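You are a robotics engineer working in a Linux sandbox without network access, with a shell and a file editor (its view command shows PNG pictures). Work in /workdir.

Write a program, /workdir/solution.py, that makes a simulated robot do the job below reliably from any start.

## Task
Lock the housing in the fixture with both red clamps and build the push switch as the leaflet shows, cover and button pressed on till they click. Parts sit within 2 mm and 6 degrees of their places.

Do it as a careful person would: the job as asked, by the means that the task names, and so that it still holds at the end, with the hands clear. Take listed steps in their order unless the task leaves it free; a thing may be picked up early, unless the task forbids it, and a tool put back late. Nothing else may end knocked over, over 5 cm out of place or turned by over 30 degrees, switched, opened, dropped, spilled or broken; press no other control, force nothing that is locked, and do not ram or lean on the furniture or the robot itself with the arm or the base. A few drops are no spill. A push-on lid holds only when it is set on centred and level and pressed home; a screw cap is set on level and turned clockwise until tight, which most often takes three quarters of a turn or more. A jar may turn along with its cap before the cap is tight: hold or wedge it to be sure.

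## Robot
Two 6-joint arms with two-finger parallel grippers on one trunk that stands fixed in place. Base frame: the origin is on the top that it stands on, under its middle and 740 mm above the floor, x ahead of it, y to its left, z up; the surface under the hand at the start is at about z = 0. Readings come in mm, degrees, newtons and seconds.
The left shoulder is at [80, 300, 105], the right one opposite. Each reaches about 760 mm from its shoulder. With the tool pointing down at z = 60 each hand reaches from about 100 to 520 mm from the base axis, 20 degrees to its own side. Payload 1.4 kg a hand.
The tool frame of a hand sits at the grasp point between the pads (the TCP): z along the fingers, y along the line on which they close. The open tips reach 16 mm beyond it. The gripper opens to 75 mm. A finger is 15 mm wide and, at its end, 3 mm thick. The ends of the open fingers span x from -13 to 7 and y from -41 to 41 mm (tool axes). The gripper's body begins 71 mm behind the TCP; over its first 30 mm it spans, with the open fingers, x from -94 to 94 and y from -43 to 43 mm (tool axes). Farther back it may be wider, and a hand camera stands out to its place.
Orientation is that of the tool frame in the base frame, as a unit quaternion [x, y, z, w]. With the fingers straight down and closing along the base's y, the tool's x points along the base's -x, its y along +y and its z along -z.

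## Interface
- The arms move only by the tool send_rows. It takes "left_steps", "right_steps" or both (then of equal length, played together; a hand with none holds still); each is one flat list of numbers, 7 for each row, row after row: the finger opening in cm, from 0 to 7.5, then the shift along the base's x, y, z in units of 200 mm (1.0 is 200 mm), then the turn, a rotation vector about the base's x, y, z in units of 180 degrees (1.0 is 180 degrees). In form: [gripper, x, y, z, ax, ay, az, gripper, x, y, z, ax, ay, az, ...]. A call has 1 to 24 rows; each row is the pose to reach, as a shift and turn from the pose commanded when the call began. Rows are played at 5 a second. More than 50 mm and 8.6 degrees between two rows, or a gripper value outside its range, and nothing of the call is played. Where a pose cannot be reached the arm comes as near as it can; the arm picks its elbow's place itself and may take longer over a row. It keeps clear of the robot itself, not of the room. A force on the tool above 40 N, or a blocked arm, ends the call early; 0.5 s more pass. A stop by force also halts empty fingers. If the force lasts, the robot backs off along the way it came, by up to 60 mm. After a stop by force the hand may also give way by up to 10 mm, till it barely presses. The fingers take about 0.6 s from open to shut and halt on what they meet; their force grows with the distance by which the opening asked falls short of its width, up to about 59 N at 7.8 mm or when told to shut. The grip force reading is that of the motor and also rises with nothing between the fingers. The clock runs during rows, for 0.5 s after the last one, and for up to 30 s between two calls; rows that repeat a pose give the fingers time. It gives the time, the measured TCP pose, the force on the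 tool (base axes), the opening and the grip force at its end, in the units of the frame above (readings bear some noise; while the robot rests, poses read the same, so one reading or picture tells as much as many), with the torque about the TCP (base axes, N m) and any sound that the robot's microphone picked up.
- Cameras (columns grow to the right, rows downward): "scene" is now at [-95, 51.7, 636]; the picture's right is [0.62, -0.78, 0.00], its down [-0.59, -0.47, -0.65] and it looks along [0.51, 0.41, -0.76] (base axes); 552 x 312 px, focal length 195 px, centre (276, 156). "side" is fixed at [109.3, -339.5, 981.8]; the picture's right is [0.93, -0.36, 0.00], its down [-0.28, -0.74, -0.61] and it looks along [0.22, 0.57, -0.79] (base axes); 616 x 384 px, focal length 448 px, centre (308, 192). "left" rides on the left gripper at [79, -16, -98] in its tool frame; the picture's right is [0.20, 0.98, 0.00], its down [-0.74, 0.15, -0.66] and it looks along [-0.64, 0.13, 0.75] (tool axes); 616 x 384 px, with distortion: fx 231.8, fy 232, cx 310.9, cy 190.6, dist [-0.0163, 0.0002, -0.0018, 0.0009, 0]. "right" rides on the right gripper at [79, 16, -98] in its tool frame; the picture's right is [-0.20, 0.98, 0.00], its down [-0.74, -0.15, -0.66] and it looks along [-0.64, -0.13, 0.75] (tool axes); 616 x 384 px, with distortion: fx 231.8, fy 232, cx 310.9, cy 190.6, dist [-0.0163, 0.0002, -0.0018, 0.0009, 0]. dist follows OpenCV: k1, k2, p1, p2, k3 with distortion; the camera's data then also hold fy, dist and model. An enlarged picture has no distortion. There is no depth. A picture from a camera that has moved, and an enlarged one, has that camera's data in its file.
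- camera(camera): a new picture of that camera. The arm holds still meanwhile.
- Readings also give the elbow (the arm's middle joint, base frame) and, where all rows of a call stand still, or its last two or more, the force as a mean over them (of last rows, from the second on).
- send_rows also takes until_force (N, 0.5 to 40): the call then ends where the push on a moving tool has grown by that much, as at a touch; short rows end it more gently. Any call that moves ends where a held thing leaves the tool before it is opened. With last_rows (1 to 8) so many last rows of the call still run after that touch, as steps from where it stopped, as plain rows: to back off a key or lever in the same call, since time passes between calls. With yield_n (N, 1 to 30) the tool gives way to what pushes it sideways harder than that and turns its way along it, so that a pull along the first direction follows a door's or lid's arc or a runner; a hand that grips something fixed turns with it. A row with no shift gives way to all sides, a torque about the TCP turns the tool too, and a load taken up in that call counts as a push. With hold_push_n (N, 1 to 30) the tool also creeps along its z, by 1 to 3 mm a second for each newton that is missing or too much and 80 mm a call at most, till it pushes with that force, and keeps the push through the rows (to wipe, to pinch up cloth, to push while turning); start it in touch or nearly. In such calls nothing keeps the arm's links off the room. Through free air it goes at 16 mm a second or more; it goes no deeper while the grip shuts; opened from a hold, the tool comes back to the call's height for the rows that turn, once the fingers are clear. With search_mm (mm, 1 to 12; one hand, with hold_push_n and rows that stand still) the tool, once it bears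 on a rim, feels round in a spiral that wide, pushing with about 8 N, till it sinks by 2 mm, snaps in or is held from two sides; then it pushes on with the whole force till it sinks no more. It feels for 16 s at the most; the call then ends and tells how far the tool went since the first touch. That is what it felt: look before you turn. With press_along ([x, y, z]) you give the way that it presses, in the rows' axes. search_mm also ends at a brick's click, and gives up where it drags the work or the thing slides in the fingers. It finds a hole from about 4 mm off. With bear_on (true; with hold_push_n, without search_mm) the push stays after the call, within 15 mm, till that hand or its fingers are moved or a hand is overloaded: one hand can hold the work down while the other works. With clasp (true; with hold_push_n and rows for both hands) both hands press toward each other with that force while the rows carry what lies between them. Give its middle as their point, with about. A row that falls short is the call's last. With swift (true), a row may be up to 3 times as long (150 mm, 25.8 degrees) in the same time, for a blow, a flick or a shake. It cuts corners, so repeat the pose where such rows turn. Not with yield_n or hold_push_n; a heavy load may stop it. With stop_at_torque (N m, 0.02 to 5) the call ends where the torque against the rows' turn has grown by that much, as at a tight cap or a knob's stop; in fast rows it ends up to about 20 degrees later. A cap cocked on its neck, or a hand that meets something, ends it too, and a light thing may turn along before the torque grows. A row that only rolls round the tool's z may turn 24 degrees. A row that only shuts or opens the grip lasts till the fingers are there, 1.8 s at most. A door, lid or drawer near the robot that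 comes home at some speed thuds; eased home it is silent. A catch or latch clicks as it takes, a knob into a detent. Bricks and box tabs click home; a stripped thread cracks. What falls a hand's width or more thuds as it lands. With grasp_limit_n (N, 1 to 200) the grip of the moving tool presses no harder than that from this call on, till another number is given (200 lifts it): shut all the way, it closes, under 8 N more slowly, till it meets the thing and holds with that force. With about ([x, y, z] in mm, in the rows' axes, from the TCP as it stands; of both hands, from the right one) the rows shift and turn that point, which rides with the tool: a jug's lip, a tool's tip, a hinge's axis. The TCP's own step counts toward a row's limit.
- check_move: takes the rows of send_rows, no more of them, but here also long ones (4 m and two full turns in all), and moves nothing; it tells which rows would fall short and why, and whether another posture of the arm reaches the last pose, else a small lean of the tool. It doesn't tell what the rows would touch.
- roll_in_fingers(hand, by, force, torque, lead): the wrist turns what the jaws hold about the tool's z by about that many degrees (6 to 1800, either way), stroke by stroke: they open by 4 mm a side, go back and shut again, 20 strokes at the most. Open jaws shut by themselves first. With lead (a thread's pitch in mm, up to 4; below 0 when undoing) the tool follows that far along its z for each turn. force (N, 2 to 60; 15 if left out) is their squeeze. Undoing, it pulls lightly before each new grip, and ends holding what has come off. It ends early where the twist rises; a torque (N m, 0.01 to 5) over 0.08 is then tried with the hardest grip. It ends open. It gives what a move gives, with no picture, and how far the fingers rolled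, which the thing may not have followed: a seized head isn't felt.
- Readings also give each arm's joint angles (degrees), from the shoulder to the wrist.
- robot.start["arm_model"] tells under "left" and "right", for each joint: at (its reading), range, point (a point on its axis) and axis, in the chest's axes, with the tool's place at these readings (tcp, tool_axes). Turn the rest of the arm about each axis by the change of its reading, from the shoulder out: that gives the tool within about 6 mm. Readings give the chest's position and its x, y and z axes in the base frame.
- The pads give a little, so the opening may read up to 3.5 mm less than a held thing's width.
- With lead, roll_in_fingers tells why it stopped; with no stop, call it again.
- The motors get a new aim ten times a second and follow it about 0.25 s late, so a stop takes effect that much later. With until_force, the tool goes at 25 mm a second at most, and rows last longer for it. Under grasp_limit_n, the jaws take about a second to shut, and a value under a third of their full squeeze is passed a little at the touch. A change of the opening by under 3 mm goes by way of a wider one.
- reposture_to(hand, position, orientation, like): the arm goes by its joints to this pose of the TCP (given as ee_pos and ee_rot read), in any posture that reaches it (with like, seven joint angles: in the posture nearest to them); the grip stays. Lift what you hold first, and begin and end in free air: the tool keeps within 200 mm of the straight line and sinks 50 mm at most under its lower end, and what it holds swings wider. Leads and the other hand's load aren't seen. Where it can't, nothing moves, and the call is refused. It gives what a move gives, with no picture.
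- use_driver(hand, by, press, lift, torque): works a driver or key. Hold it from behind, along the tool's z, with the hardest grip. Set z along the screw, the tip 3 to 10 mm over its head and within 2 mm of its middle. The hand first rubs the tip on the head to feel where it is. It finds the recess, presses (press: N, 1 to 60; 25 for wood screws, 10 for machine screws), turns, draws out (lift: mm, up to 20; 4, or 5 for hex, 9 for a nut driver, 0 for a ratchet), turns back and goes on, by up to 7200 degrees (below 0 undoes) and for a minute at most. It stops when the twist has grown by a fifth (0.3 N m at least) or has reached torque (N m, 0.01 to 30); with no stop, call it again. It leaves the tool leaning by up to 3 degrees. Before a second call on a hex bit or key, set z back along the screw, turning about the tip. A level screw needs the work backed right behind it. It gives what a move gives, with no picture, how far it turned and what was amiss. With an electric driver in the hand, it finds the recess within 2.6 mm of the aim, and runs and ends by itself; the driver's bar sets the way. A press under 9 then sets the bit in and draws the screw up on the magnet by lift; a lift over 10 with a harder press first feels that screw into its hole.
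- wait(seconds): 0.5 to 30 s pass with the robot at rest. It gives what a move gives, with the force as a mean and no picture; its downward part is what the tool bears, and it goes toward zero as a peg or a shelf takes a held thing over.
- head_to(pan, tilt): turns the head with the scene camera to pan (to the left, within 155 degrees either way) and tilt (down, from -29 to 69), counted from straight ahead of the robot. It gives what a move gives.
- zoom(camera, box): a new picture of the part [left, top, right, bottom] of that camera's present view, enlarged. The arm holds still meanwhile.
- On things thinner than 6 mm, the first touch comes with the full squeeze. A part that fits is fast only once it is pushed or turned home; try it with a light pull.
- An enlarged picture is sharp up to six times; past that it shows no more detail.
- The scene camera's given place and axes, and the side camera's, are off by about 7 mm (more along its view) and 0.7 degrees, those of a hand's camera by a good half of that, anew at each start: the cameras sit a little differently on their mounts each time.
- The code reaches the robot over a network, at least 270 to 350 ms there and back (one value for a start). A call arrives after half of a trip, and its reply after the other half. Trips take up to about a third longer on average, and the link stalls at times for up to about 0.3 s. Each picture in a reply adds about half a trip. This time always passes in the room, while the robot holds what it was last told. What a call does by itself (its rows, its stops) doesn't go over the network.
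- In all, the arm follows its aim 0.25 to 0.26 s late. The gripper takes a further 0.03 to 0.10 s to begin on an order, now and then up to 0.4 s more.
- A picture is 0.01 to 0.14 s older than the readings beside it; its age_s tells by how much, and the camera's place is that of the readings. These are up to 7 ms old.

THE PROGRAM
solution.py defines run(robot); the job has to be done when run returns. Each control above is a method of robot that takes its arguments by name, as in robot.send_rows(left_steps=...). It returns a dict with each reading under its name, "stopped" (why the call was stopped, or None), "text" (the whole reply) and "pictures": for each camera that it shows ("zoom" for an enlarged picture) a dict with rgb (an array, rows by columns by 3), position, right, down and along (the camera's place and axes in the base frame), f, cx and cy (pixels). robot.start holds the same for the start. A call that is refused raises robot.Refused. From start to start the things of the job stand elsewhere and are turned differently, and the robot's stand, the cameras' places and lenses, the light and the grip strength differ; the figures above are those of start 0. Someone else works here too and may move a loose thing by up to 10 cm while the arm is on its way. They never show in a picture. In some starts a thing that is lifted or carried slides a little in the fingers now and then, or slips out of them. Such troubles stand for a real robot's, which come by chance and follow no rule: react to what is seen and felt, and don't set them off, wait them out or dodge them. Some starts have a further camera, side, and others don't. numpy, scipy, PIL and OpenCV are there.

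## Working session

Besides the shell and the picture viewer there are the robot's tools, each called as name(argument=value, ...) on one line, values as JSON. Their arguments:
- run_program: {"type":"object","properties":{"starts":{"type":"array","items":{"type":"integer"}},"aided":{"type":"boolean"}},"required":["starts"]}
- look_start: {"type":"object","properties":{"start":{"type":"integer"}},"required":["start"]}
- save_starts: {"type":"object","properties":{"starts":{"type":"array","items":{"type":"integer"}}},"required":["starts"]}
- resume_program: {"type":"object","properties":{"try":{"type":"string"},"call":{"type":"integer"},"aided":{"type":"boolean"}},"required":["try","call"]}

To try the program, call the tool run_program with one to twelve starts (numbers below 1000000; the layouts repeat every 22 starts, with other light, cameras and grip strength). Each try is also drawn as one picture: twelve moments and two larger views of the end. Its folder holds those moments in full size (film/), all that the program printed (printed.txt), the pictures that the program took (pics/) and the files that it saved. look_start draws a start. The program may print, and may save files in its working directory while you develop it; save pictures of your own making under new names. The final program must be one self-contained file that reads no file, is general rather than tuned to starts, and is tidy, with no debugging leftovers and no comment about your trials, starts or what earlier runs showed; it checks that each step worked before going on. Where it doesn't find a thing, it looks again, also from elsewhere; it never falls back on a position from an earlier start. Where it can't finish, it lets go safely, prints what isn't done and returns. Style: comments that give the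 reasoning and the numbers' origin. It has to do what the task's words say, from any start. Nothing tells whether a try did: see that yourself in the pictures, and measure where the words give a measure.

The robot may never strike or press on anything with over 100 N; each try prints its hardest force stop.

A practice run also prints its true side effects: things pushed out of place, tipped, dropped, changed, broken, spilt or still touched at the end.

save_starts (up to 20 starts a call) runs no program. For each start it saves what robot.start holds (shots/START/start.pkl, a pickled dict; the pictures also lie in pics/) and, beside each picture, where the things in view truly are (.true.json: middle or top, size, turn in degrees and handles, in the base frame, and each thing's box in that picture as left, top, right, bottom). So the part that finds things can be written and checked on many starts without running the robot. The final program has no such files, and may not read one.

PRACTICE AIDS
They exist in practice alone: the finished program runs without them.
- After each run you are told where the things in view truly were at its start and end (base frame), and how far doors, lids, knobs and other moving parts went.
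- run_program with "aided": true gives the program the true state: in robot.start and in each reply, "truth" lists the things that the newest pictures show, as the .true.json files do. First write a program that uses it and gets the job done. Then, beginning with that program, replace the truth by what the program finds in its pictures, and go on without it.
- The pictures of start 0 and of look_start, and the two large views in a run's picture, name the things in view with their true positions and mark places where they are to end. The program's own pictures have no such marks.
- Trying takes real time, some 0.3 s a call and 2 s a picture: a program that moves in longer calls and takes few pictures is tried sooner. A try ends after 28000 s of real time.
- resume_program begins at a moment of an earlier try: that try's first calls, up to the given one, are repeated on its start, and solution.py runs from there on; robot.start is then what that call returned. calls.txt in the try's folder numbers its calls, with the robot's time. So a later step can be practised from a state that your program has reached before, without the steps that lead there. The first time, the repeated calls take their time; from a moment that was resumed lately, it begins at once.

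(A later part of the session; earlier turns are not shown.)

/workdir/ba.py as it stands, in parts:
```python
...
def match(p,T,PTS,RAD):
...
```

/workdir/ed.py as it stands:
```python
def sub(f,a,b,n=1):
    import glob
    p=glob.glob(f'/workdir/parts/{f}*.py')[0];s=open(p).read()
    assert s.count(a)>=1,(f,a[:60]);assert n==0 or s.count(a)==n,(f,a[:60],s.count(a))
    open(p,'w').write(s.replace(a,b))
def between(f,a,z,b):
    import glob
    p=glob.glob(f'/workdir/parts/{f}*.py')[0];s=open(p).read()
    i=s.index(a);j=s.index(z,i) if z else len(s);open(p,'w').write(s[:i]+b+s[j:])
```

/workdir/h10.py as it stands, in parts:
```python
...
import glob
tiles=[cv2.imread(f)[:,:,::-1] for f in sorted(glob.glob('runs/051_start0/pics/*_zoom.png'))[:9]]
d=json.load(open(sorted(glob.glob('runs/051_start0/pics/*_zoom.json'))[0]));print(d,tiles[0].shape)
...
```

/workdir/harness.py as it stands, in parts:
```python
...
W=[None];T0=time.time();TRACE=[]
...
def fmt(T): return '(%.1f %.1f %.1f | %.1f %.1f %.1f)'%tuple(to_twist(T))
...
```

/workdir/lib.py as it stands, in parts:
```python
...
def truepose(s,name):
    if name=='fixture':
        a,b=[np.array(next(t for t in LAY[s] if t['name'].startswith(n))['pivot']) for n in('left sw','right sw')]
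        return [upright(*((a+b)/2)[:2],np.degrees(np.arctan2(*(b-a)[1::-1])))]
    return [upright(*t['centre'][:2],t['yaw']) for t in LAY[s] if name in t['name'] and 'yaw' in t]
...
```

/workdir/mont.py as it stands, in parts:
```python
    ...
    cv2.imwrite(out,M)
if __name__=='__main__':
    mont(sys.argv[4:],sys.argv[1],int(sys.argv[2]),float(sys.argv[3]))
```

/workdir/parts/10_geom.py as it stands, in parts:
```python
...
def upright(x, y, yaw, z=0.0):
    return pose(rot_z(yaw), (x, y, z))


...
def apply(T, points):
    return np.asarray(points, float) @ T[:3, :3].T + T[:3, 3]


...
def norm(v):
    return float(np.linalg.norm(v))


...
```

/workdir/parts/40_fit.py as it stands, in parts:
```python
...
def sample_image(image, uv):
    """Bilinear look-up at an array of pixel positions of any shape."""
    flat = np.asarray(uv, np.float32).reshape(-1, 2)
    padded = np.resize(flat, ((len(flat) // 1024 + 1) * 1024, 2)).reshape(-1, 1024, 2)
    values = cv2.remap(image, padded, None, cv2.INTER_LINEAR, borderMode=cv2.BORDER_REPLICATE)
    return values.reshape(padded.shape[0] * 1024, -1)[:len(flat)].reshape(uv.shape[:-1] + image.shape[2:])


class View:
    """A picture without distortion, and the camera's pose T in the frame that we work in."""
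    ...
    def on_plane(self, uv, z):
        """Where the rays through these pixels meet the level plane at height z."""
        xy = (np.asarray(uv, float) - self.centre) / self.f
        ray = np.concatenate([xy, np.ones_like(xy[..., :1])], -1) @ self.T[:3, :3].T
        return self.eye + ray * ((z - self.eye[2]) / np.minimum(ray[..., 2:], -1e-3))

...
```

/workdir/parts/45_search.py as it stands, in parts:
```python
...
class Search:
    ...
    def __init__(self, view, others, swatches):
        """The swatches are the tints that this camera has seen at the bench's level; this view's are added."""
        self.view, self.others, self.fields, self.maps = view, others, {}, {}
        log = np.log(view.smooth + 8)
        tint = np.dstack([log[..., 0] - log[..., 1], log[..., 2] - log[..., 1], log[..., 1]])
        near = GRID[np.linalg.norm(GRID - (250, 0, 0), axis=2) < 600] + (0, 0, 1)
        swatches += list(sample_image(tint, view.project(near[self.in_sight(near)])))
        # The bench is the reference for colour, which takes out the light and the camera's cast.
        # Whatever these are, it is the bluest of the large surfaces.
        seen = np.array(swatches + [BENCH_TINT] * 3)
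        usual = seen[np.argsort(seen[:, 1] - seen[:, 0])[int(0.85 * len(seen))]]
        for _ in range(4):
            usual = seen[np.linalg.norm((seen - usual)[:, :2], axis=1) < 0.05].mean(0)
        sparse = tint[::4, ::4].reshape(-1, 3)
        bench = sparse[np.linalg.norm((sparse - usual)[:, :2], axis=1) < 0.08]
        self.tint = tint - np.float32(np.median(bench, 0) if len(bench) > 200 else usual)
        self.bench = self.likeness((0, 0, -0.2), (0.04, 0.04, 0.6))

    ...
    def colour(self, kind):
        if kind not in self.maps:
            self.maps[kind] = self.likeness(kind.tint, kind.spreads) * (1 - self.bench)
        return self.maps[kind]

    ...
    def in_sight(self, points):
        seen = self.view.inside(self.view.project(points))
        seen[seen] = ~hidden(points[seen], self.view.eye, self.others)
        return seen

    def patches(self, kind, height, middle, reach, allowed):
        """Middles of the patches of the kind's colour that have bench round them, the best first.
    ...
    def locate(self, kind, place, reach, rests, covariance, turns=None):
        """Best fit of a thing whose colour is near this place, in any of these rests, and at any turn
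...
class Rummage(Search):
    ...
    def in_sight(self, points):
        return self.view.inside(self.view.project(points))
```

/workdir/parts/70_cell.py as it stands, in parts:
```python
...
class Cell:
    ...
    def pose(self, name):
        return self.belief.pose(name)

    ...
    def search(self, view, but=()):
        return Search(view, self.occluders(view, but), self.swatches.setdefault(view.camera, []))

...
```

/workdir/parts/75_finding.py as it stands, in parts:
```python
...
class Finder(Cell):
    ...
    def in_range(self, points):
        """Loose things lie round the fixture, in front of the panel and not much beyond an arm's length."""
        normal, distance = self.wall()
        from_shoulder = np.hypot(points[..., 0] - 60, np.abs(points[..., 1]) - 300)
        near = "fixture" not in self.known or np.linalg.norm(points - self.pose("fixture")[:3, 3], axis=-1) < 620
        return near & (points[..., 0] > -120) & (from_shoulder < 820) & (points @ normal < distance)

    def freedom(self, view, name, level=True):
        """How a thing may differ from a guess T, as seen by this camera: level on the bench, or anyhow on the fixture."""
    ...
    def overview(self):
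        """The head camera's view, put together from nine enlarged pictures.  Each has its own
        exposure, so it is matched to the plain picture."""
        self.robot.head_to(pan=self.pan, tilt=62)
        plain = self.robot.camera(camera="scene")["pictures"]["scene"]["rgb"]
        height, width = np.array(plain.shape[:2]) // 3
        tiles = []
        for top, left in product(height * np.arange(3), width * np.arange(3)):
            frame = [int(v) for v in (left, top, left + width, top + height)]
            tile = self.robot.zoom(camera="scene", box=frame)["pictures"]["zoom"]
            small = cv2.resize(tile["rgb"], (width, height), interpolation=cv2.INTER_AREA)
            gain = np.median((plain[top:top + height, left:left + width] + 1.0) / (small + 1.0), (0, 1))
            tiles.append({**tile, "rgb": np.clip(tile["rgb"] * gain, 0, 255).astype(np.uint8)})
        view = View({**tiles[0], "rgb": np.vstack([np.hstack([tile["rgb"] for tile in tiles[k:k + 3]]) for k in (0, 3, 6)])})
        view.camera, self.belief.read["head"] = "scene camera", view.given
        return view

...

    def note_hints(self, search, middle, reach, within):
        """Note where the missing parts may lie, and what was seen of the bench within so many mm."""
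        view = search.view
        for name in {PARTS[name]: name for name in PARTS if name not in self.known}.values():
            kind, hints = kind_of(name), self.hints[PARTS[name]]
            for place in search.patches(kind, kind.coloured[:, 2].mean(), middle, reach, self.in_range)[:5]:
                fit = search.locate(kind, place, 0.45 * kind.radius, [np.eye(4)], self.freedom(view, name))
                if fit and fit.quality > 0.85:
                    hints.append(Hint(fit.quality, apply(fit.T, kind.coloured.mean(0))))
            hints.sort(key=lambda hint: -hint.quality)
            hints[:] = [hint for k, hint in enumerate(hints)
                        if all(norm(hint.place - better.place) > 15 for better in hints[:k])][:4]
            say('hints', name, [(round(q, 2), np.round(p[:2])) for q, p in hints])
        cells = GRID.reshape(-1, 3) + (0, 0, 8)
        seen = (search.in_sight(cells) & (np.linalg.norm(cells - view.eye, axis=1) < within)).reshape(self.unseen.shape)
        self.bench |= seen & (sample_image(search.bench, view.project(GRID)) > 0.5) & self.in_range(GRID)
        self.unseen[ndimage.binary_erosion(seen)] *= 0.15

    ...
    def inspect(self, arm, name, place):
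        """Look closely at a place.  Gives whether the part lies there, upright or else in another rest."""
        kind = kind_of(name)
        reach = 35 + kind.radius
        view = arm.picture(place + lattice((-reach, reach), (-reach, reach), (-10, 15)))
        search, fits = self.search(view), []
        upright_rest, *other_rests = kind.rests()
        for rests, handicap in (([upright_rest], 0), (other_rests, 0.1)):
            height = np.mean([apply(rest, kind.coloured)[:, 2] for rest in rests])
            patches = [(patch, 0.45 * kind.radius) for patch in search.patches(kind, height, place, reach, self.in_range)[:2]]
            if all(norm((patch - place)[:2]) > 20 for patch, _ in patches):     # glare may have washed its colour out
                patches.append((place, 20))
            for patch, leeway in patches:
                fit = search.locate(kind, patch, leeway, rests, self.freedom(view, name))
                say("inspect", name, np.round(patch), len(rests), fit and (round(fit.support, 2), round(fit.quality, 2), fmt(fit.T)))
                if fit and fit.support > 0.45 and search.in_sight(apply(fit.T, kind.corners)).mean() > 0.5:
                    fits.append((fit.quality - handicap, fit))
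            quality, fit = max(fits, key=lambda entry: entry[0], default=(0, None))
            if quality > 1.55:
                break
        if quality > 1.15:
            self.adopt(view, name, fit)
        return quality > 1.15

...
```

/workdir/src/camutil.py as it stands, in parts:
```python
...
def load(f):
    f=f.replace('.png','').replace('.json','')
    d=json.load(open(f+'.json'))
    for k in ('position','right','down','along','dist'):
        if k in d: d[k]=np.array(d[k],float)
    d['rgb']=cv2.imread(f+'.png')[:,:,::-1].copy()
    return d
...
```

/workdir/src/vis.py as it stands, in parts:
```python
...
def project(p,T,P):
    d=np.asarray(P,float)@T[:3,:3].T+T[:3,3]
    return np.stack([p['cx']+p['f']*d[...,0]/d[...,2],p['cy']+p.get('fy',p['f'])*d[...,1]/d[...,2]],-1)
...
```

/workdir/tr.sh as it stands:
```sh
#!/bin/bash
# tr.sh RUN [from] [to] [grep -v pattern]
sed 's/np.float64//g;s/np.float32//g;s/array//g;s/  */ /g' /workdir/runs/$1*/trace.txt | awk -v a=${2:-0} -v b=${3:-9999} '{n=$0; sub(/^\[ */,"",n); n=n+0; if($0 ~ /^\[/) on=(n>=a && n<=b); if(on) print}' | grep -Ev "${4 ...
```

```bash
cd /workdir && W=200 ./tr.sh 053_start130 0 230 " fit | route | settle |plates|hints [^c]|hints cover" | head -150
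```

```text
[ 17] hints contact unit []
[ 29] hints contact unit []
[ 29] RSS 366
[ 29] FIND housing
[ 41] inspect button [212. -80. 7.] 1 None
[ 41] inspect button [212. -80. 7.] 2 None
[ 42] hints contact unit []
[ 44] inspect button [226. -12. 8.] 1 ((0.86), (1.81), '(229.8 -13.3 -1.2 | -0.4 0.2 -4.3)')
[ 46] inspect orange terminal [627. 487. 12.] 1 ((0.73), (1.66), '(634.0 485.1 1.3 | 0.7 0.1 -119.6)')
[ 48] inspect green terminal [286. 254. 12.] 1 ((0.81), (1.59), '(292.1 261.8 -1.0 | 0.5 0.1 -3.9)')
[ 48] inspect green terminal [289. 272. 12.] 1 ((0.81), (1.59), '(292.1 261.8 -1.0 | 0.5 0.1 -3.9)')
[ 50] inspect lamp [376. 415. 24.] 1 ((0.69), (1.57), '(380.0 413.9 -1.3 | 0.0 0.2 3.4)')
[ 52] inspect cover [166. 93. 10.] 1 ((0.96), (1.92), '(156.6 78.2 1.9 | -1.1 -0.3 -130.4)')
[ 52] inspect cover [155. 74. 10.] 1 ((0.96), (1.92), '(156.6 78.2 1.9 | -1.1 -0.3 -130.4)')
[ 53] inspect first cord grip [300. 5. 12.] 1 ((0.7), (1.46), '(301.8 9.7 0.7 | -0.0 -0.1 10.3)')
[ 53] inspect first cord grip [303. 3. 9.] 3 ((0.52), (1.25), '(301.6 9.9 25.2 | -178.9 -15.7 0.3)')
[ 53] inspect first cord grip [314. 5. 9.] 3 ((0.21), (0.78), '(318.7 11.2 4.4 | 78.3 -54.8 -53.2)')
[ 56] inspect housing [793. 490. 7.] 1 ((0.69), (1.47), '(786.1 483.0 -1.8 | 0.2 0.0 -98.3)')
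[ 56] inspect housing [748. 499. 41.] 5 ((0.34), (0.95), '(771.6 477.2 5.2 | 73.4 64.3 63.5)')
[ 56] inspect housing [782. 488. 8.] 5 ((0.49), (1.06), '(774.0 478.9 25.6 | -135.8 -117.2 1.2)')
[ 56] FOUND housing (785.8 482.9 -0.0 | 0.0 -0.0 -98.3)
[ 56] FIND contact unit
[ 59] inspect second cord grip [422. 126. 12.] 1 ((0.76), (1.56), '(419.9 132.4 1.0 | 0.0 0.2 138.6)')
[ 59] inspect second cord grip [373. 110. 12.] 1 None
[ 59] explore [120. 420. 0.] 0.6818083341596957
[ 61] hints contact unit [((1.15), ([175., 231.]))]
[ 63] inspect contact unit [175. 231. 9.] 1 None
[ 63] inspect contact unit [175. 231. 9.] 6 None
[ 63] explore [560. 320. 0.] 0.5899077601277583
[ 65] hints contact unit []
[ 77] hints contact unit []
[ 77] explore [-20. 420. 0.] 0.520227499200572
[ 79] hints contact unit []
[ 79] explore [800. 120. 0.] 0.4159816938053104
[ 82] hints contact unit []
[ 82] explore [400. 760. 0.] 0.32369781028638817
[ 85] hints contact unit []
[ 85] explore [-100. 0. 0.] 0.29793858650118454
[ 88] hints contact unit [((1.09), ([-10., -56.])), ((1.03), ([51., 1.]))]
[ 90] inspect contact unit [-40. -44. 9.] 1 ((0.41), (1.02), '(-29.1 -38.7 0.1 | -0.3 0.0 -161.4)')
[ 90] inspect contact unit [-10. -56. 9.] 1 None
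[ 90] inspect contact unit [-46. -17. 17.] 6 ((0.31), (0.87), '(-44.0 -31.5 14.8 | 98.7 56.9 110.7)')
[ 90] inspect contact unit [-43. -38. 17.] 6 ((0.47), (1.09), '(-36.6 -46.9 14.5 | -84.2 39.4 -37.9)')
[ 90] inspect contact unit [-10. -56. 9.] 6 (0.0, 0.0, '(15.0 -74.9 15.2 | 40.0 -82.1 -29.8)')
[ 90] explore [540. 240. 0.] 0.2703148052487741
[ 92] hints contact unit [((1.17), ([551., 276.]))]
[ 94] inspect contact unit [572. 234. 9.] 1 None
[ 94] inspect contact unit [497. 231. 9.] 1 None
[ 94] inspect contact unit [551. 276. 9.] 1 ((0.0), (0.32), '(569.2 289.9 -0.0 | -0.0 0.0 55.4)')
[ 94] inspect contact unit [569. 234. 17.] 6 None
[ 94] inspect contact unit [497. 243. 17.] 6 ((0.19), (0.75), '(506.7 253.7 40.1 | -73.9 -162.6 -2.7)')
[ 94] inspect contact unit [551. 276. 9.] 6 ((0.33), (0.79), '(548.0 279.0 15.1 | 97.9 -1.3 68.5)')
[ 94] explore [860. 240. 0.] 0.21557613489461197
[ 96] hints contact unit []
[ 96] explore [420. 120. 0.] 0.2097238472994994
[ 98] hints contact unit []
[ 98] explore [280. 60. 0.] 0.20418169949829068
[100] hints contact unit []
[100] explore [860. 360. 0.] 0.1849699313797873
[102] hints contact unit []
[102] explore [ 0. 300. 0.] 0.1727466195944956
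[117] hints contact unit []
[117] explore [500. 340. 0.] 0.17224180237203263
[120] hints contact unit []
[120] explore [60. 0. 0.] 0.1721627635343266
[122] hints contact unit [((1.05), ([-45., 14.])), ((1.01), ([ 22., -40.]))]
[122] SETBACK the contact unit is not to be found 
[122] FIND contact unit
[122] explore [860. 180. 0.] 0.1429873071490454
[125] hints contact unit []
[125] explore [240. 120. 0.] 0.13733733879240373
[127] hints contact unit []
[139] hints contact unit []
[139] explore [ 580. -160. 0.] 0.13485991084770316
[141] hints contact unit [((1.06), ([450., -26.])), ((1.0), ([467., -11.])), ((0.97), ([428., -45.])), ((0.96), ([415., -55.]))]
[143] inspect contact unit [468. 1. 9.] 1 ((0.34), (0.8), '(478.5 -6.1 -0.6 | 0.4 0.2 38.7)')
[143] inspect contact unit [423. -38. 9.] 1 None
[143] inspect contact unit [450. -26. 9.] 1 ((0.38), (0.85), '(450.0 -32.4 -1.7 | 0.1 0.1 -50.1)')
[143] inspect contact unit [465. -5. 17.] 6 ((0.35), (0.89), '(471.4 6.8 12.9 | 95.0 -47.6 95.8)')
[143] inspect contact unit [426. -38. 17.] 6 None
[143] inspect contact unit [450. -26. 9.] 6 ((0.63), (1.01), '(460.8 -5.7 12.6 | 39.7 84.0 -39.6)')
[145] inspect contact unit [476. 10. 9.] 1 None
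[145] inspect contact unit [437. -23. 9.] 1 None
[145] inspect contact unit [467. -11. 9.] 1 ((0.28), (0.73), '(449.4 -22.7 2.2 | -0.2 -0.1 -50.0)')
[145] inspect contact unit [464. -5. 17.] 6 ((0.36), (0.83), '(458.6 -4.1 13.2 | 34.6 84.4 -35.4)')
[145] inspect contact unit [446. -20. 17.] 6 ((0.45), (0.83), '(447.4 -25.1 14.9 | 101.0 17.3 83.6)')
[147] inspect contact unit [443. -21. 9.] 1 ((0.34), (0.65), '(456.1 -22.4 -0.0 | -0.5 0.2 130.0)')
[147] inspect contact unit [404. -51. 9.] 1 None
[147] inspect contact unit [428. -45. 9.] 1 None
[147] inspect contact unit [440. -27. 17.] 6 ((0.39), (0.8), '(443.7 -15.4 13.5 | 97.3 -44.7 99.8)')
[147] inspect contact unit [401. -60. 17.] 6 ((0.43), (0.92), '(392.5 -58.6 13.9 | 96.9 -45.0 99.2)')
[147] inspect contact unit [428. -45. 9.] 6 ((0.5), (1.01), '(412.0 -58.6 13.8 | 97.7 -45.7 97.6)')
[149] inspect contact unit [436. -25. 9.] 1 ((0.34), (0.8), '(447.3 -29.4 0.3 | 0.1 -0.0 129.5)')
[149] inspect contact unit [448. -16. 9.] 1 ((0.37), (0.92), '(454.8 -23.3 -0.4 | -0.0 -0.1 -51.8)')
[149] inspect contact unit [415. -55. 9.] 1 ((0.5), (0.96), '(414.9 -61.7 -0.4 | -0.1 -0.3 -49.7)')
[149] inspect contact unit [433. -31. 17.] 6 ((0.41), (0.95), '(437.4 -23.5 12.7 | 32.4 86.6 -32.5)')
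[149] inspect contact unit [391. -67. 17.] 6 ((0.48), (0.9), '(382.2 -71.3 13.2 | 36.8 84.6 -36.9)')
[149] inspect contact unit [415. -55. 9.] 6 ((0.44), (1.0), '(410.0 -56.6 12.8 | 96.6 -44.7 97.9)')
[149] explore [380. -60. 0.] 0.1254624033167879
[151] hints contact unit []
[151] explore [460. 160. 0.] 0.12183802786553129
[153] hints contact unit [((1.18), ([491., 243.]))]
[153] explore [ 20. 520. 0.] 0.11967404847762972
[155] hints contact unit []
[155] explore [420. 340. 0.] 0.11908383743978385
[157] hints contact unit []
[157] explore [ 140. -320. 0.] 0.11730425277982395
[160] hints contact unit []
[160] explore [320. 240. 0.] 0.11452956919375659
[162] hints contact unit []
[162] explore [620. 140. 0.] 0.11227448236067228
[164] hints contact unit []
[164] explore [120. 300. 0.] 0.11002541989538031
[167] hints contact unit []
[167] explore [860. 420. 0.] 0.10938356331905366
[171] hints contact unit []
[171] explore [480. 20. 0.] 0.10731119842043553
[173] hints contact unit [((0.86), ([421., 139.]))]
[173] explore [ 0. 60. 0.] 0.10650568257075649
[175] hints contact unit []
[175] SETBACK the contact unit is not to be found 
[175] ADVANCE housing clock 396.5
[175] choice housing inf False
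[175] stroke housing 0.7375283206041061 ('left', '(798.9 451.6 29.6 | -67.7 87.8 -35.8)', ([ 15., 82., -65., -90., -4., 63.]), ([-90., 0., 0.]), ([26.23, 31.78, 24.9 ]))
[183] raked (4.6 -1.3 2.9 | 1.7 -0.7 0.0) -1.1 (798.9 450.5 29.6 | -67.6 87.8 -35.8) (798.9 450.5 29.6 | -67.6 87.8 -35.8)
[184] ADVANCE housing clock 427.8
[184] FIND housing
[186] inspect housing [702. 486. 7.] 1 ((0.74), (1.53), '(701.7 484.2 0.1 | 0.7 -0.0 -99.3)')
[186] inspect housing [684. 459. 41.] 5 ((0.49), (1.23), '(701.3 480.4 15.8 | 114.4 -138.5 5.9)')
[186] inspect housing [806. 594. 41.] 5 None
[186] inspect housing [696. 484. 12.] 5 ((0.46), (1.22), '(700.9 479.5 16.7 | 113.5 -138.0 4.6)')
[186] FOUND housing (701.0 483.8 -0.0 | 0.0 -0.0 -99.3)
[186] ADVANCE housing clock 431.1
[186] choice housing 17.6 ('left', '(18.0 -15.7 27.5 | -97.5 97.5 45.5)', '(0.0 0.0 0.0 | 0.0 0.0 0.0)', (30.0))
[186] stroke housing 0.3230708617196244 ('left', '(728.6 507.4 34.0 | 34.3 125.6 35.9)', ([ 14., 73., -64., -63., 2., -46.]), ([-22.98, -19.28, 0. ]), ([-33.4 , 34.48, 24.93]))
[194] raked (3.3 1.3 8.9 | -1.4 -0.6 0.2) 0.4 (729.7 507.6 34.0 | 34.6 125.5 35.7) (729.7 507.6 34.0 | 34.6 125.5 35.7)
[195] ADVANCE housing clock 464.3
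[195] FIND housing
[197] inspect housing [690. 485. 7.] 1 ((0.7), (1.51), '(682.0 470.2 1.9 | 0.0 -0.3 -98.3)')
[197] inspect housing [679. 465. 12.] 1 ((0.7), (1.52), '(682.0 470.2 1.9 | 0.0 -0.3 -98.3)')
[197] inspect housing [663. 489. 41.] 5 ((0.46), (1.14), '(678.9 467.8 23.1 | -117.4 135.7 -1.5)')
[197] inspect housing [679. 465. 12.] 5 ((0.44), (1.12), '(679.2 467.9 22.5 | -117.3 135.4 -2.0)')
[197] FOUND housing (682.0 470.3 0.0 | -0.0 -0.0 -98.3)
[197] ADVANCE housing clock 467.5
[197] choice housing 17.1 ('left', '(18.0 -12.7 27.3 | -110.4 110.4 29.6)', '(1.0 -2.7 0.4 | -14.8 -2.5 22.2)', (42.0))
[197] stroke housing 0.8459080810958888 ('left', '(683.2 528.6 34.0 | 93.9 119.5 46.8)', ([ 16., 63., -47., -56., 2., -93.]), ([ -18.23, -103.4 , 0. ]), ([-62.5 , 1.45, 22.21]))
[203] raked (4.2 1.4 6.9 | -1.1 0.8 -0.1) 1.5 (683.4 528.4 34.0 | 93.9 119.4 46.8) (683.4 528.4 34.0 | 93.9 119.4 46.8)
[204] ADVANCE housing clock 488.0
[204] FIND housing
[206] inspect housing [675. 387. 7.] 1 ((0.74), (1.53), '(667.4 373.7 0.3 | -0.2 -0.2 -98.2)')
```

View /workdir/runs/053_start130/film.png

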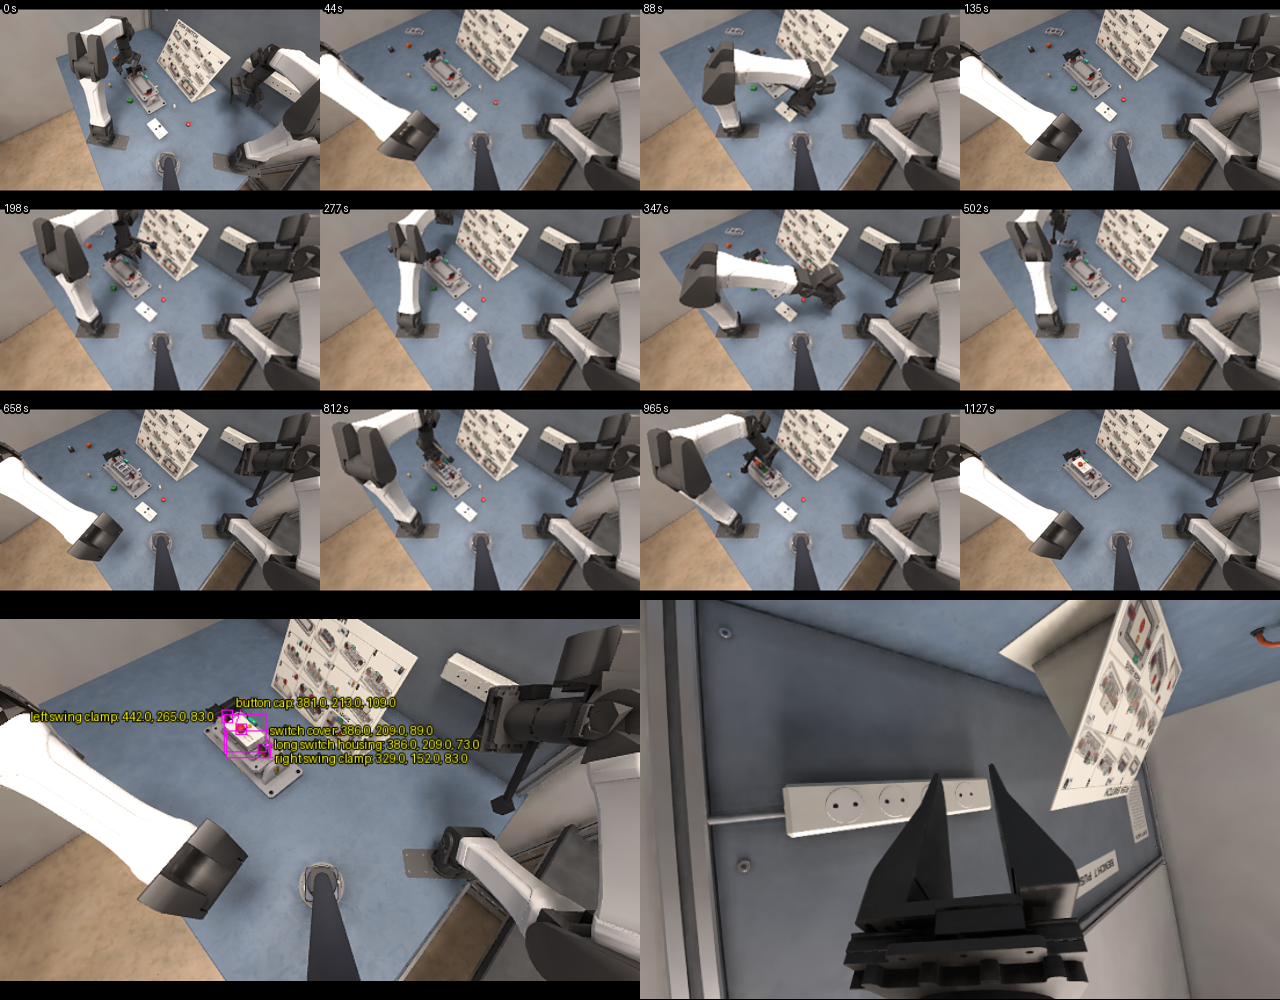

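```bash
cd /workdir && W=200 ./tr.sh 053_start130 230 999 " fit | route | settle |plates" | grep -E "contact|explore" | head -20; cat > h11.py <<'EOF'
from lib import *
import harness
class Dummy: n=0
harness.W[0]=Dummy();harness.TRACE.append(sys.stdout)
def overviews(run):
    F=sorted(glob.glob(f'runs/{run}/pics/*.png'));out=[]
    for i,f in enumerate(F):
        if f.endswith('_scene.png') and all(g.endswith('_zoom.png') for g in F[i+1:i+10]) and len(F[i+1:i+10])==9 and cv2.imread(F[i+1]).shape[1]==552:
            plain=cv2.imread(f)[:,:,::-1];T=[]
            for k,g in enumerate(F[i+1:i+10]):
                p=cv2.imread(g)[:,:,::-1];ref=plain[k//3*104:k//3*104+104,k%3*184:k%3*184+184].astype(float);sm=cv2.resize(p,(184,104),interpolation=cv2.INTER_AREA).astype(float)
                T.append(np.clip(p*np.median((ref+1)/(sm+1),(0,1)),0,255).astype('uint8'))
            out.append({**json.load(open(F[i+1][:-3]+'json')),'rgb':np.vstack([np.hstack(T[j*3:j*3+3]) for j in range(3)])})
    return out
if __name__=='__main__':
    job=pickle.load(open('runs/053_start130/cp_175.pkl','rb'));job.known={'fixture','leaflet'}
    for a in job.arms.values(): job.belief.read[a.side]=a.parked
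    ims=[]
    for pic in overviews('053_start130'):
        view=View(pic);view.camera='scene camera';view.T=job.pose(view.camera);s=job.search(view);kind=KINDS['contact unit']
        P=np.array([589,591,9.]);uv=view.project(apply(upright(589,591,27),kind.coloured))
        print(uv.mean(0),'tint',np.median(sample_image(s.tint,uv),0),'col',sample_image(s.colour(kind),uv).mean(),s.in_sight(P[None]),job.in_range(P))
        pp=s.patches(kind,9,job.pose('fixture')[:3,3],560,job.in_range);print(np.round(pp)[:12,:2].tolist())
        f=s.locate(kind,P,.45*kind.radius,[np.eye(4)],job.freedom(view,'contact unit'));print(f and (f.quality,fmt(f.T)))
        u,v=uv.mean(0).astype(int);ims.append(cv2.resize(view.rgb[max(v-40,0):v+40,u-60:u+60,::-1],(480,320),interpolation=cv2.INTER_CUBIC))
    cv2.imwrite('v/a.png',np.vstack([cv2.resize(np.hstack(ims),(1656,int(320*1656/480/len(ims)))),view.rgb[:,:,::-1]]))
EOF
python3 h11.py
```

```text
[276] ADVANCE contact unit clock 638.5
[276] FIND contact unit
[276] explore [580. 380. 0.] 0.8021018860855724
[278] hints contact unit [((1.1), ([685., 158.]))]
[280] inspect contact unit [667. 173. 9.] 1 None
[280] inspect contact unit [649. 158. 9.] 1 None
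[280] inspect contact unit [685. 158. 9.] 1 ((0.51), (1.12), '(686.6 150.3 0.1 | 0.5 0.2 -137.8)')
[280] inspect contact unit [703. 152. 17.] 6 ((0.41), (1.12), '(723.5 130.1 14.4 | 84.4 -39.4 -39.1)')
[280] inspect contact unit [742. 110. 17.] 6 ((0.43), (1.14), '(756.2 94.8 12.8 | 31.4 -86.2 31.3)')
[280] explore [600. 280. 0.] 0.34827868640008053
[282] hints contact unit []
[294] hints contact unit []
[294] explore [520. 320. 0.] 0.15310484747384545
[296] hints contact unit []
[296] explore [640. 500. 0.] 0.09876544117557494
[298] hints contact unit [((1.07), ([593., 590.])), ((1.0), ([634., 489.]))]
[300] inspect contact unit [608. 596. 9.] 1 ((0.75), (1.4), '(594.5 590.2 0.9 | 0.2 -0.3 27.3)')
[300] inspect contact unit [614. 578. 9.] 1 ((0.2), (0.68), '(596.2 590.0 5.4 | 0.3 -0.2 27.6)')
[300] inspect contact unit [599. 596. 17.] 6 ((0.41), (1.0), '(585.5 604.4 13.1 | 88.6 22.0 20.8)')
[300] inspect contact unit [605. 581. 17.] 6 ((0.35), (0.96), '(584.0 586.1 15.0 | -79.5 50.9 -47.7)')
[372.98 212.6 ] tint [ 0.14 -0.14 -0.63] col 0.99134296 [ True] True
[[277.0, 519.0], [313.0, 546.0], [328.0, 558.0], [346.0, 570.0], [361.0, 582.0], [250.0, 501.0], [427.0, 642.0], [439.0, 684.0], [421.0, 129.0], [226.0, 465.0], [436.0, 708.0], [442.0, 480.0]]
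None
[372.98 212.6 ] tint [ 0.06 -0.02 -1.02] col 0.28780898 [ True] True
[[616.0, 606.0], [610.0, 618.0], [421.0, 129.0], [793.0, 432.0], [814.0, 456.0], [808.0, 543.0], [49.0, 213.0], [31.0, -255.0], [823.0, 528.0], [751.0, 438.0], [760.0, 492.0], [160.0, 327.0]]
(np.float64(1.3880048437279442), '(593.3 595.1 0.2 | 0.0 -0.0 26.9)')
[372.98 212.6 ] tint [ 0.06 -0.02 -1.03] col 0.29921564 [ True] True
[[616.0, 606.0], [610.0, 618.0], [421.0, 129.0], [793.0, 432.0], [757.0, 483.0], [760.0, 441.0], [31.0, -255.0], [808.0, 537.0], [292.0, 3.0], [817.0, 498.0], [82.0, -234.0], [793.0, 531.0]]
(np.float64(1.39522237214679), '(593.3 595.1 0.2 | 0.0 -0.0 26.9)')
[372.98 212.6 ] tint [ 0.06 -0.02 -1.02] col 0.2768062 [ True] True
[[616.0, 606.0], [610.0, 618.0], [421.0, 129.0], [793.0, 432.0], [811.0, 540.0], [31.0, -255.0], [814.0, 465.0], [760.0, 498.0], [760.0, 483.0], [817.0, 498.0], [292.0, 3.0], [82.0, -234.0]]
(np.float64(1.386071178130889), '(593.3 595.1 0.2 | 0.0 -0.0 26.9)')
[372.98 212.6 ] tint [ 0.05 -0.02 -1.03] col 0.28726777 [ True] True
[[616.0, 606.0], [610.0, 618.0], [421.0, 129.0], [31.0, -255.0], [292.0, 3.0], [82.0, -234.0], [361.0, -102.0], [568.0, 237.0], [100.0, 240.0], [175.0, 66.0], [580.0, 591.0], [133.0, 27.0]]
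(np.float64(1.387588995436535), '(593.3 595.1 0.2 | 0.0 -0.0 26.9)')
```

View /workdir/v/a.png

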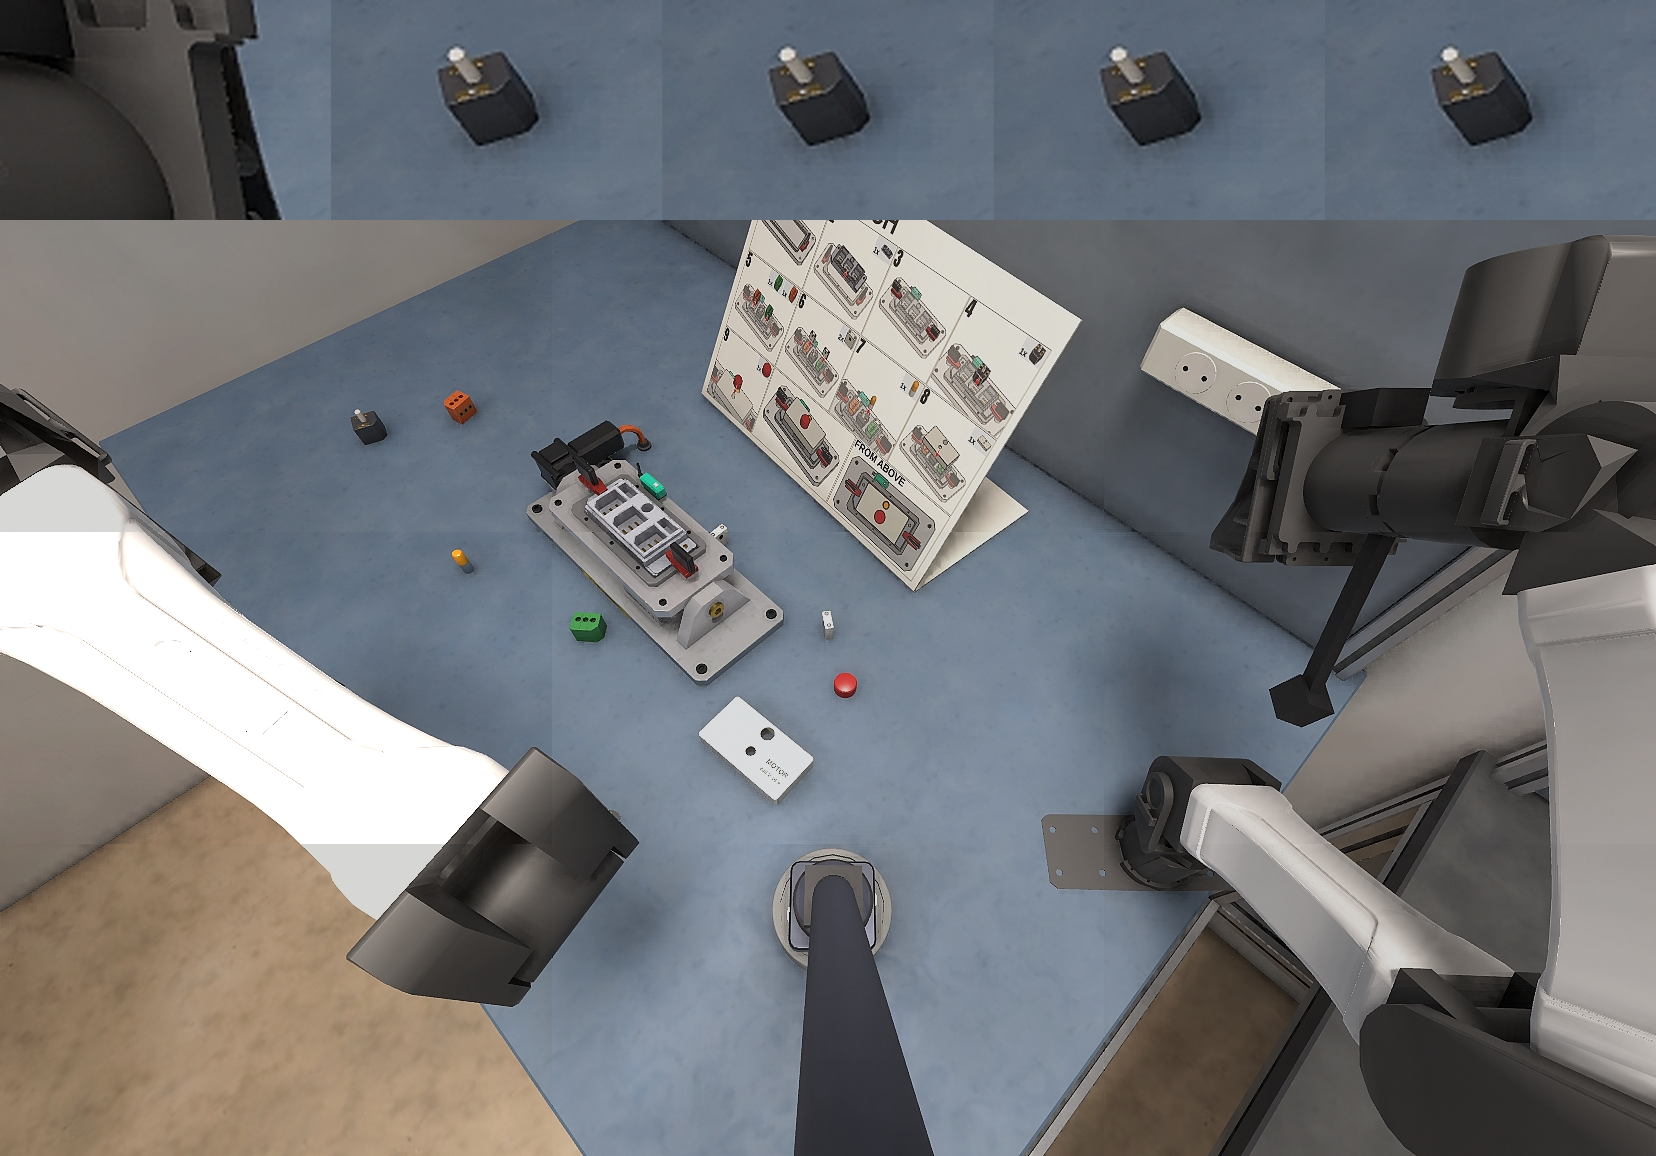

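```bash
cd /workdir && cat > h12.py <<'EOF'
from h11 import *
import os
harness.TRACE[0]=open('/dev/null','w')
for run in sorted(os.listdir('runs')):
    if not run.startswith(tuple(sys.argv[1].split(','))): continue
    cps=sorted(glob.glob(f'runs/{run}/cp_*.pkl'));O=overviews(run)
    if not cps or not O: continue
    job=pickle.load(open(cps[0],'rb'));job.known={'fixture','leaflet'};job.hints={k:[] for k in job.hints};S=int(run.split('start')[1])%22
    t=time.time()
    for i,pic in enumerate(O[:2]):
        for a in job.arms.values(): job.belief.read[a.side]=a.parked*np.r_[i,1,1,1,1,1]
        view=View(pic);view.camera='scene camera';view.T=job.pose(view.camera)
        job.note_hints(job.search(view),job.pose('fixture')[:3,3],560,1300)
    out=[]
    for kind in job.hints:
        TP=[T[:2,3] for T in truepose(S,kind.split()[0])]
        out.append(kind[:4]+' '+'/'.join('%.2f'%max([h.quality for h in job.hints[kind] if norm(h.place[:2]-p)<20]+[0]) for p in TP)+' f%.2f'%max([h.quality for h in job.hints[kind] if all(norm(h.place[:2]-p)>=20 for p in TP)]+[0]))
    print(run,'%.0fs'%(time.time()-t),' | '.join(out),flush=True)
EOF
(python3 h12.py 050,051,053 > o0.txt 2>&1 &) ; sleep 5; python3 - <<'EOF'
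from ed import *
sub('75','''    def note_hints(self, search, middle, reach, within):''','''    def spots(self, search, kind, height, middle, reach, count):
        """Where the best patches of its colour put a part.  If its sides are in shade, they lie on its top."""
        view, patches = search.view, search.patches(kind, height, middle, reach, self.in_range)[:count]
        tops = [view.on_plane(view.project(patch), kind.size[2]) for patch in patches]
        return patches + [top for top, patch in zip(tops, patches) if norm((top - patch)[:2]) > max(0.45 * kind.radius, 7)]

    def note_hints(self, search, middle, reach, within):''')
sub('75',"search.patches(kind, kind.coloured[:, 2].mean(), middle, reach, self.in_range)[:5]:","self.spots(search, kind, kind.coloured[:, 2].mean(), middle, reach, 5):")
sub('75',"search.patches(kind, height, place, reach, self.in_range)[:2]]","self.spots(search, kind, height, place, reach, 2)]")
EOF
python3 h12.py 050,051,053 > o1.txt 2>&1; cat o0.txt; echo; cat o1.txt
```

```text
051_start0 14s hous 1.46 f0.00 | cont 1.21 f0.00 | oran 1.62 f0.00 | gree 1.64 f1.10 | cord 1.16/1.27 f0.87 | lamp 1.58 f0.00 | cove 1.61 f1.08 | butt 1.73 f0.95
051_start3 7s hous 1.50 f0.00 | cont 1.31 f0.00 | oran 0.00 f0.00 | gree 1.65 f0.00 | cord 1.32/1.29 f0.87 | lamp 1.69 f0.00 | cove 1.62 f1.08 | butt 1.71 f0.00
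053_start116 12s hous 1.54 f0.88 | cont 1.34 f1.22 | oran  f0.00 | gree 1.74 f0.00 | cord 1.54/1.34 f0.88 | lamp 1.54 f0.00 | cove 1.72 f1.20 | butt 1.77 f0.00
053_start121 13s hous 1.56 f0.00 | cont 0.00 f0.87 | oran 1.73 f0.00 | gree 1.56 f0.00 | cord 1.46/1.51 f0.85 | lamp 1.67 f0.00 | cove 1.73 f1.42 | butt 1.73 f0.00
053_start124 12s hous 1.55 f0.00 | cont 0.00 f0.00 | oran 1.70 f0.00 | gree 1.62 f0.00 | cord 1.42/1.35 f0.00 | lamp 1.67 f0.00 | cove 1.79 f1.18 | butt 1.75 f0.00
053_start128 13s hous 1.51 f0.96 | cont 1.46 f0.00 | oran 1.49 f0.00 | gree 1.39 f0.00 | cord 1.23/0.00 f0.90 | lamp 1.54 f0.00 | cove 1.60 f1.15 | butt 1.71 f1.03
053_start130 14s hous 1.46 f0.00 | cont 0.00 f0.00 | oran 1.73 f0.00 | gree 1.72 f0.00 | cord 1.41/1.48 f0.86 | lamp 1.69 f0.00 | cove 1.55 f1.15 | butt 1.74 f0.00

051_start0 17s hous 1.46 f0.00 | cont 1.41 f0.00 | oran 1.62 f0.00 | gree 1.64 f1.11 | cord 1.16/1.27 f0.87 | lamp 1.58 f0.00 | cove 1.61 f1.08 | butt 1.73 f0.95
051_start3 8s hous 1.50 f0.00 | cont 1.31 f0.90 | oran 0.00 f0.00 | gree 1.65 f0.00 | cord 1.32/1.29 f0.87 | lamp 1.69 f0.00 | cove 1.62 f1.08 | butt 1.71 f0.00
053_start116 14s hous 1.54 f0.88 | cont 1.34 f1.22 | oran  f0.00 | gree 1.74 f0.00 | cord 1.54/1.34 f0.99 | lamp 1.54 f0.00 | cove 1.72 f1.20 | butt 1.77 f0.00
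053_start121 15s hous 1.56 f0.00 | cont 1.36 f0.94 | oran 1.73 f0.00 | gree 1.56 f0.00 | cord 1.46/1.51 f0.88 | lamp 1.67 f1.09 | cove 1.73 f1.42 | butt 1.73 f0.88
053_start124 14s hous 1.55 f0.00 | cont 1.42 f0.00 | oran 1.70 f0.00 | gree 1.62 f0.00 | cord 1.42/1.35 f1.10 | lamp 1.67 f0.00 | cove 1.79 f1.18 | butt 1.75 f0.00
053_start128 14s hous 1.51 f0.96 | cont 1.46 f0.00 | oran 1.49 f0.00 | gree 1.39 f0.00 | cord 1.23/0.00 f0.90 | lamp 1.54 f0.00 | cove 1.60 f1.15 | butt 1.71 f1.03
053_start130 14s hous 1.46 f0.00 | cont 1.39 f0.00 | oran 1.73 f0.00 | gree 1.72 f0.00 | cord 1.41/1.48 f0.86 | lamp 1.69 f0.00 | cove 1.55 f1.15 | butt 1.74 f0.00
```

```bash
cd /workdir && python3 - <<'EOF'
import re,glob,collections
from lib import *
for f in sorted(glob.glob('runs/04[4-9]_*/trace.txt')+glob.glob('runs/05*/trace.txt')):
    S=int(f.split('start')[1].split('/')[0])%22;best=collections.OrderedDict()
    for l in open(f):
        l=l.replace('np.float64','').replace('np.float32','')
        m=re.match(r"\[ *(\d+)\] inspect (.*?) \[.*?\] (\d+) \(\(?([\d.]+)\)?, \(?([\d.]+)\)?, '\((\S+) (\S+) (.*)\)'",l)
        if m and float(m[4])>.45:
            q=float(m[5])-(0.1 if m[3]!='1' else 0);k=(int(m[1]),m[2])
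            if q>best.get(k,(0,))[0]: best[k]=(q,float(m[4]),m[3],float(m[6]),float(m[7]))
    for (c,name),(q,s,r,x,y) in best.items():
        if 1.08<q<1.36:
            key=harnessKEY={'contact unit':'contact','orange terminal':'orange','green terminal':'green','first cord grip':'cord','second cord grip':'cord'}.get(name,name)
            d=min([norm(T[:2,3]-(x,y)) for T in truepose(S,key)]+[999])
            print(f.split('/')[1],c,name,'q%.2f'%q,s,r,x,y,'dist %.0f'%d)
EOF
```

```text
051_start0 55 contact unit q1.19 0.52 1 484.4 195.8 dist 4
051_start0 420 lamp q1.35 0.71 2 500.3 154.2 dist 255
051_start0 455 lamp q1.22 0.53 2 526.2 178.9 dist 219
051_start0 476 lamp q1.19 0.49 2 528.9 178.1 dist 218
051_start0 497 lamp q1.18 0.49 2 527.1 178.1 dist 219
051_start0 515 lamp q1.18 0.5 2 529.0 178.5 dist 217
051_start0 550 lamp q1.29 0.59 2 527.9 177.5 dist 219
051_start3 155 contact unit q1.29 0.64 6 342.1 388.1 dist 387
051_start3 353 first cord grip q1.32 0.52 3 414.1 379.0 dist 338
051_start3 369 first cord grip q1.34 0.55 3 431.0 379.7 dist 341
051_start3 385 first cord grip q1.35 0.54 3 431.0 380.3 dist 342
051_start3 401 first cord grip q1.36 0.56 3 431.3 380.9 dist 342
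051_start3 417 first cord grip q1.33 0.53 3 431.7 380.0 dist 342
051_start3 437 first cord grip q1.34 0.55 3 431.4 380.0 dist 342
051_start3 453 first cord grip q1.34 0.55 3 431.8 380.9 dist 343
053_start116 55 second cord grip q1.31 0.63 1 244.3 -141.6 dist 4
053_start121 64 contact unit q1.26 0.61 1 556.3 368.6 dist 15
053_start124 66 contact unit q1.30 0.6 1 596.4 274.8 dist 7
053_start128 55 contact unit q1.20 0.58 1 124.4 -133.7 dist 4
053_start130 280 contact unit q1.12 0.51 1 686.6 150.3 dist 451
```

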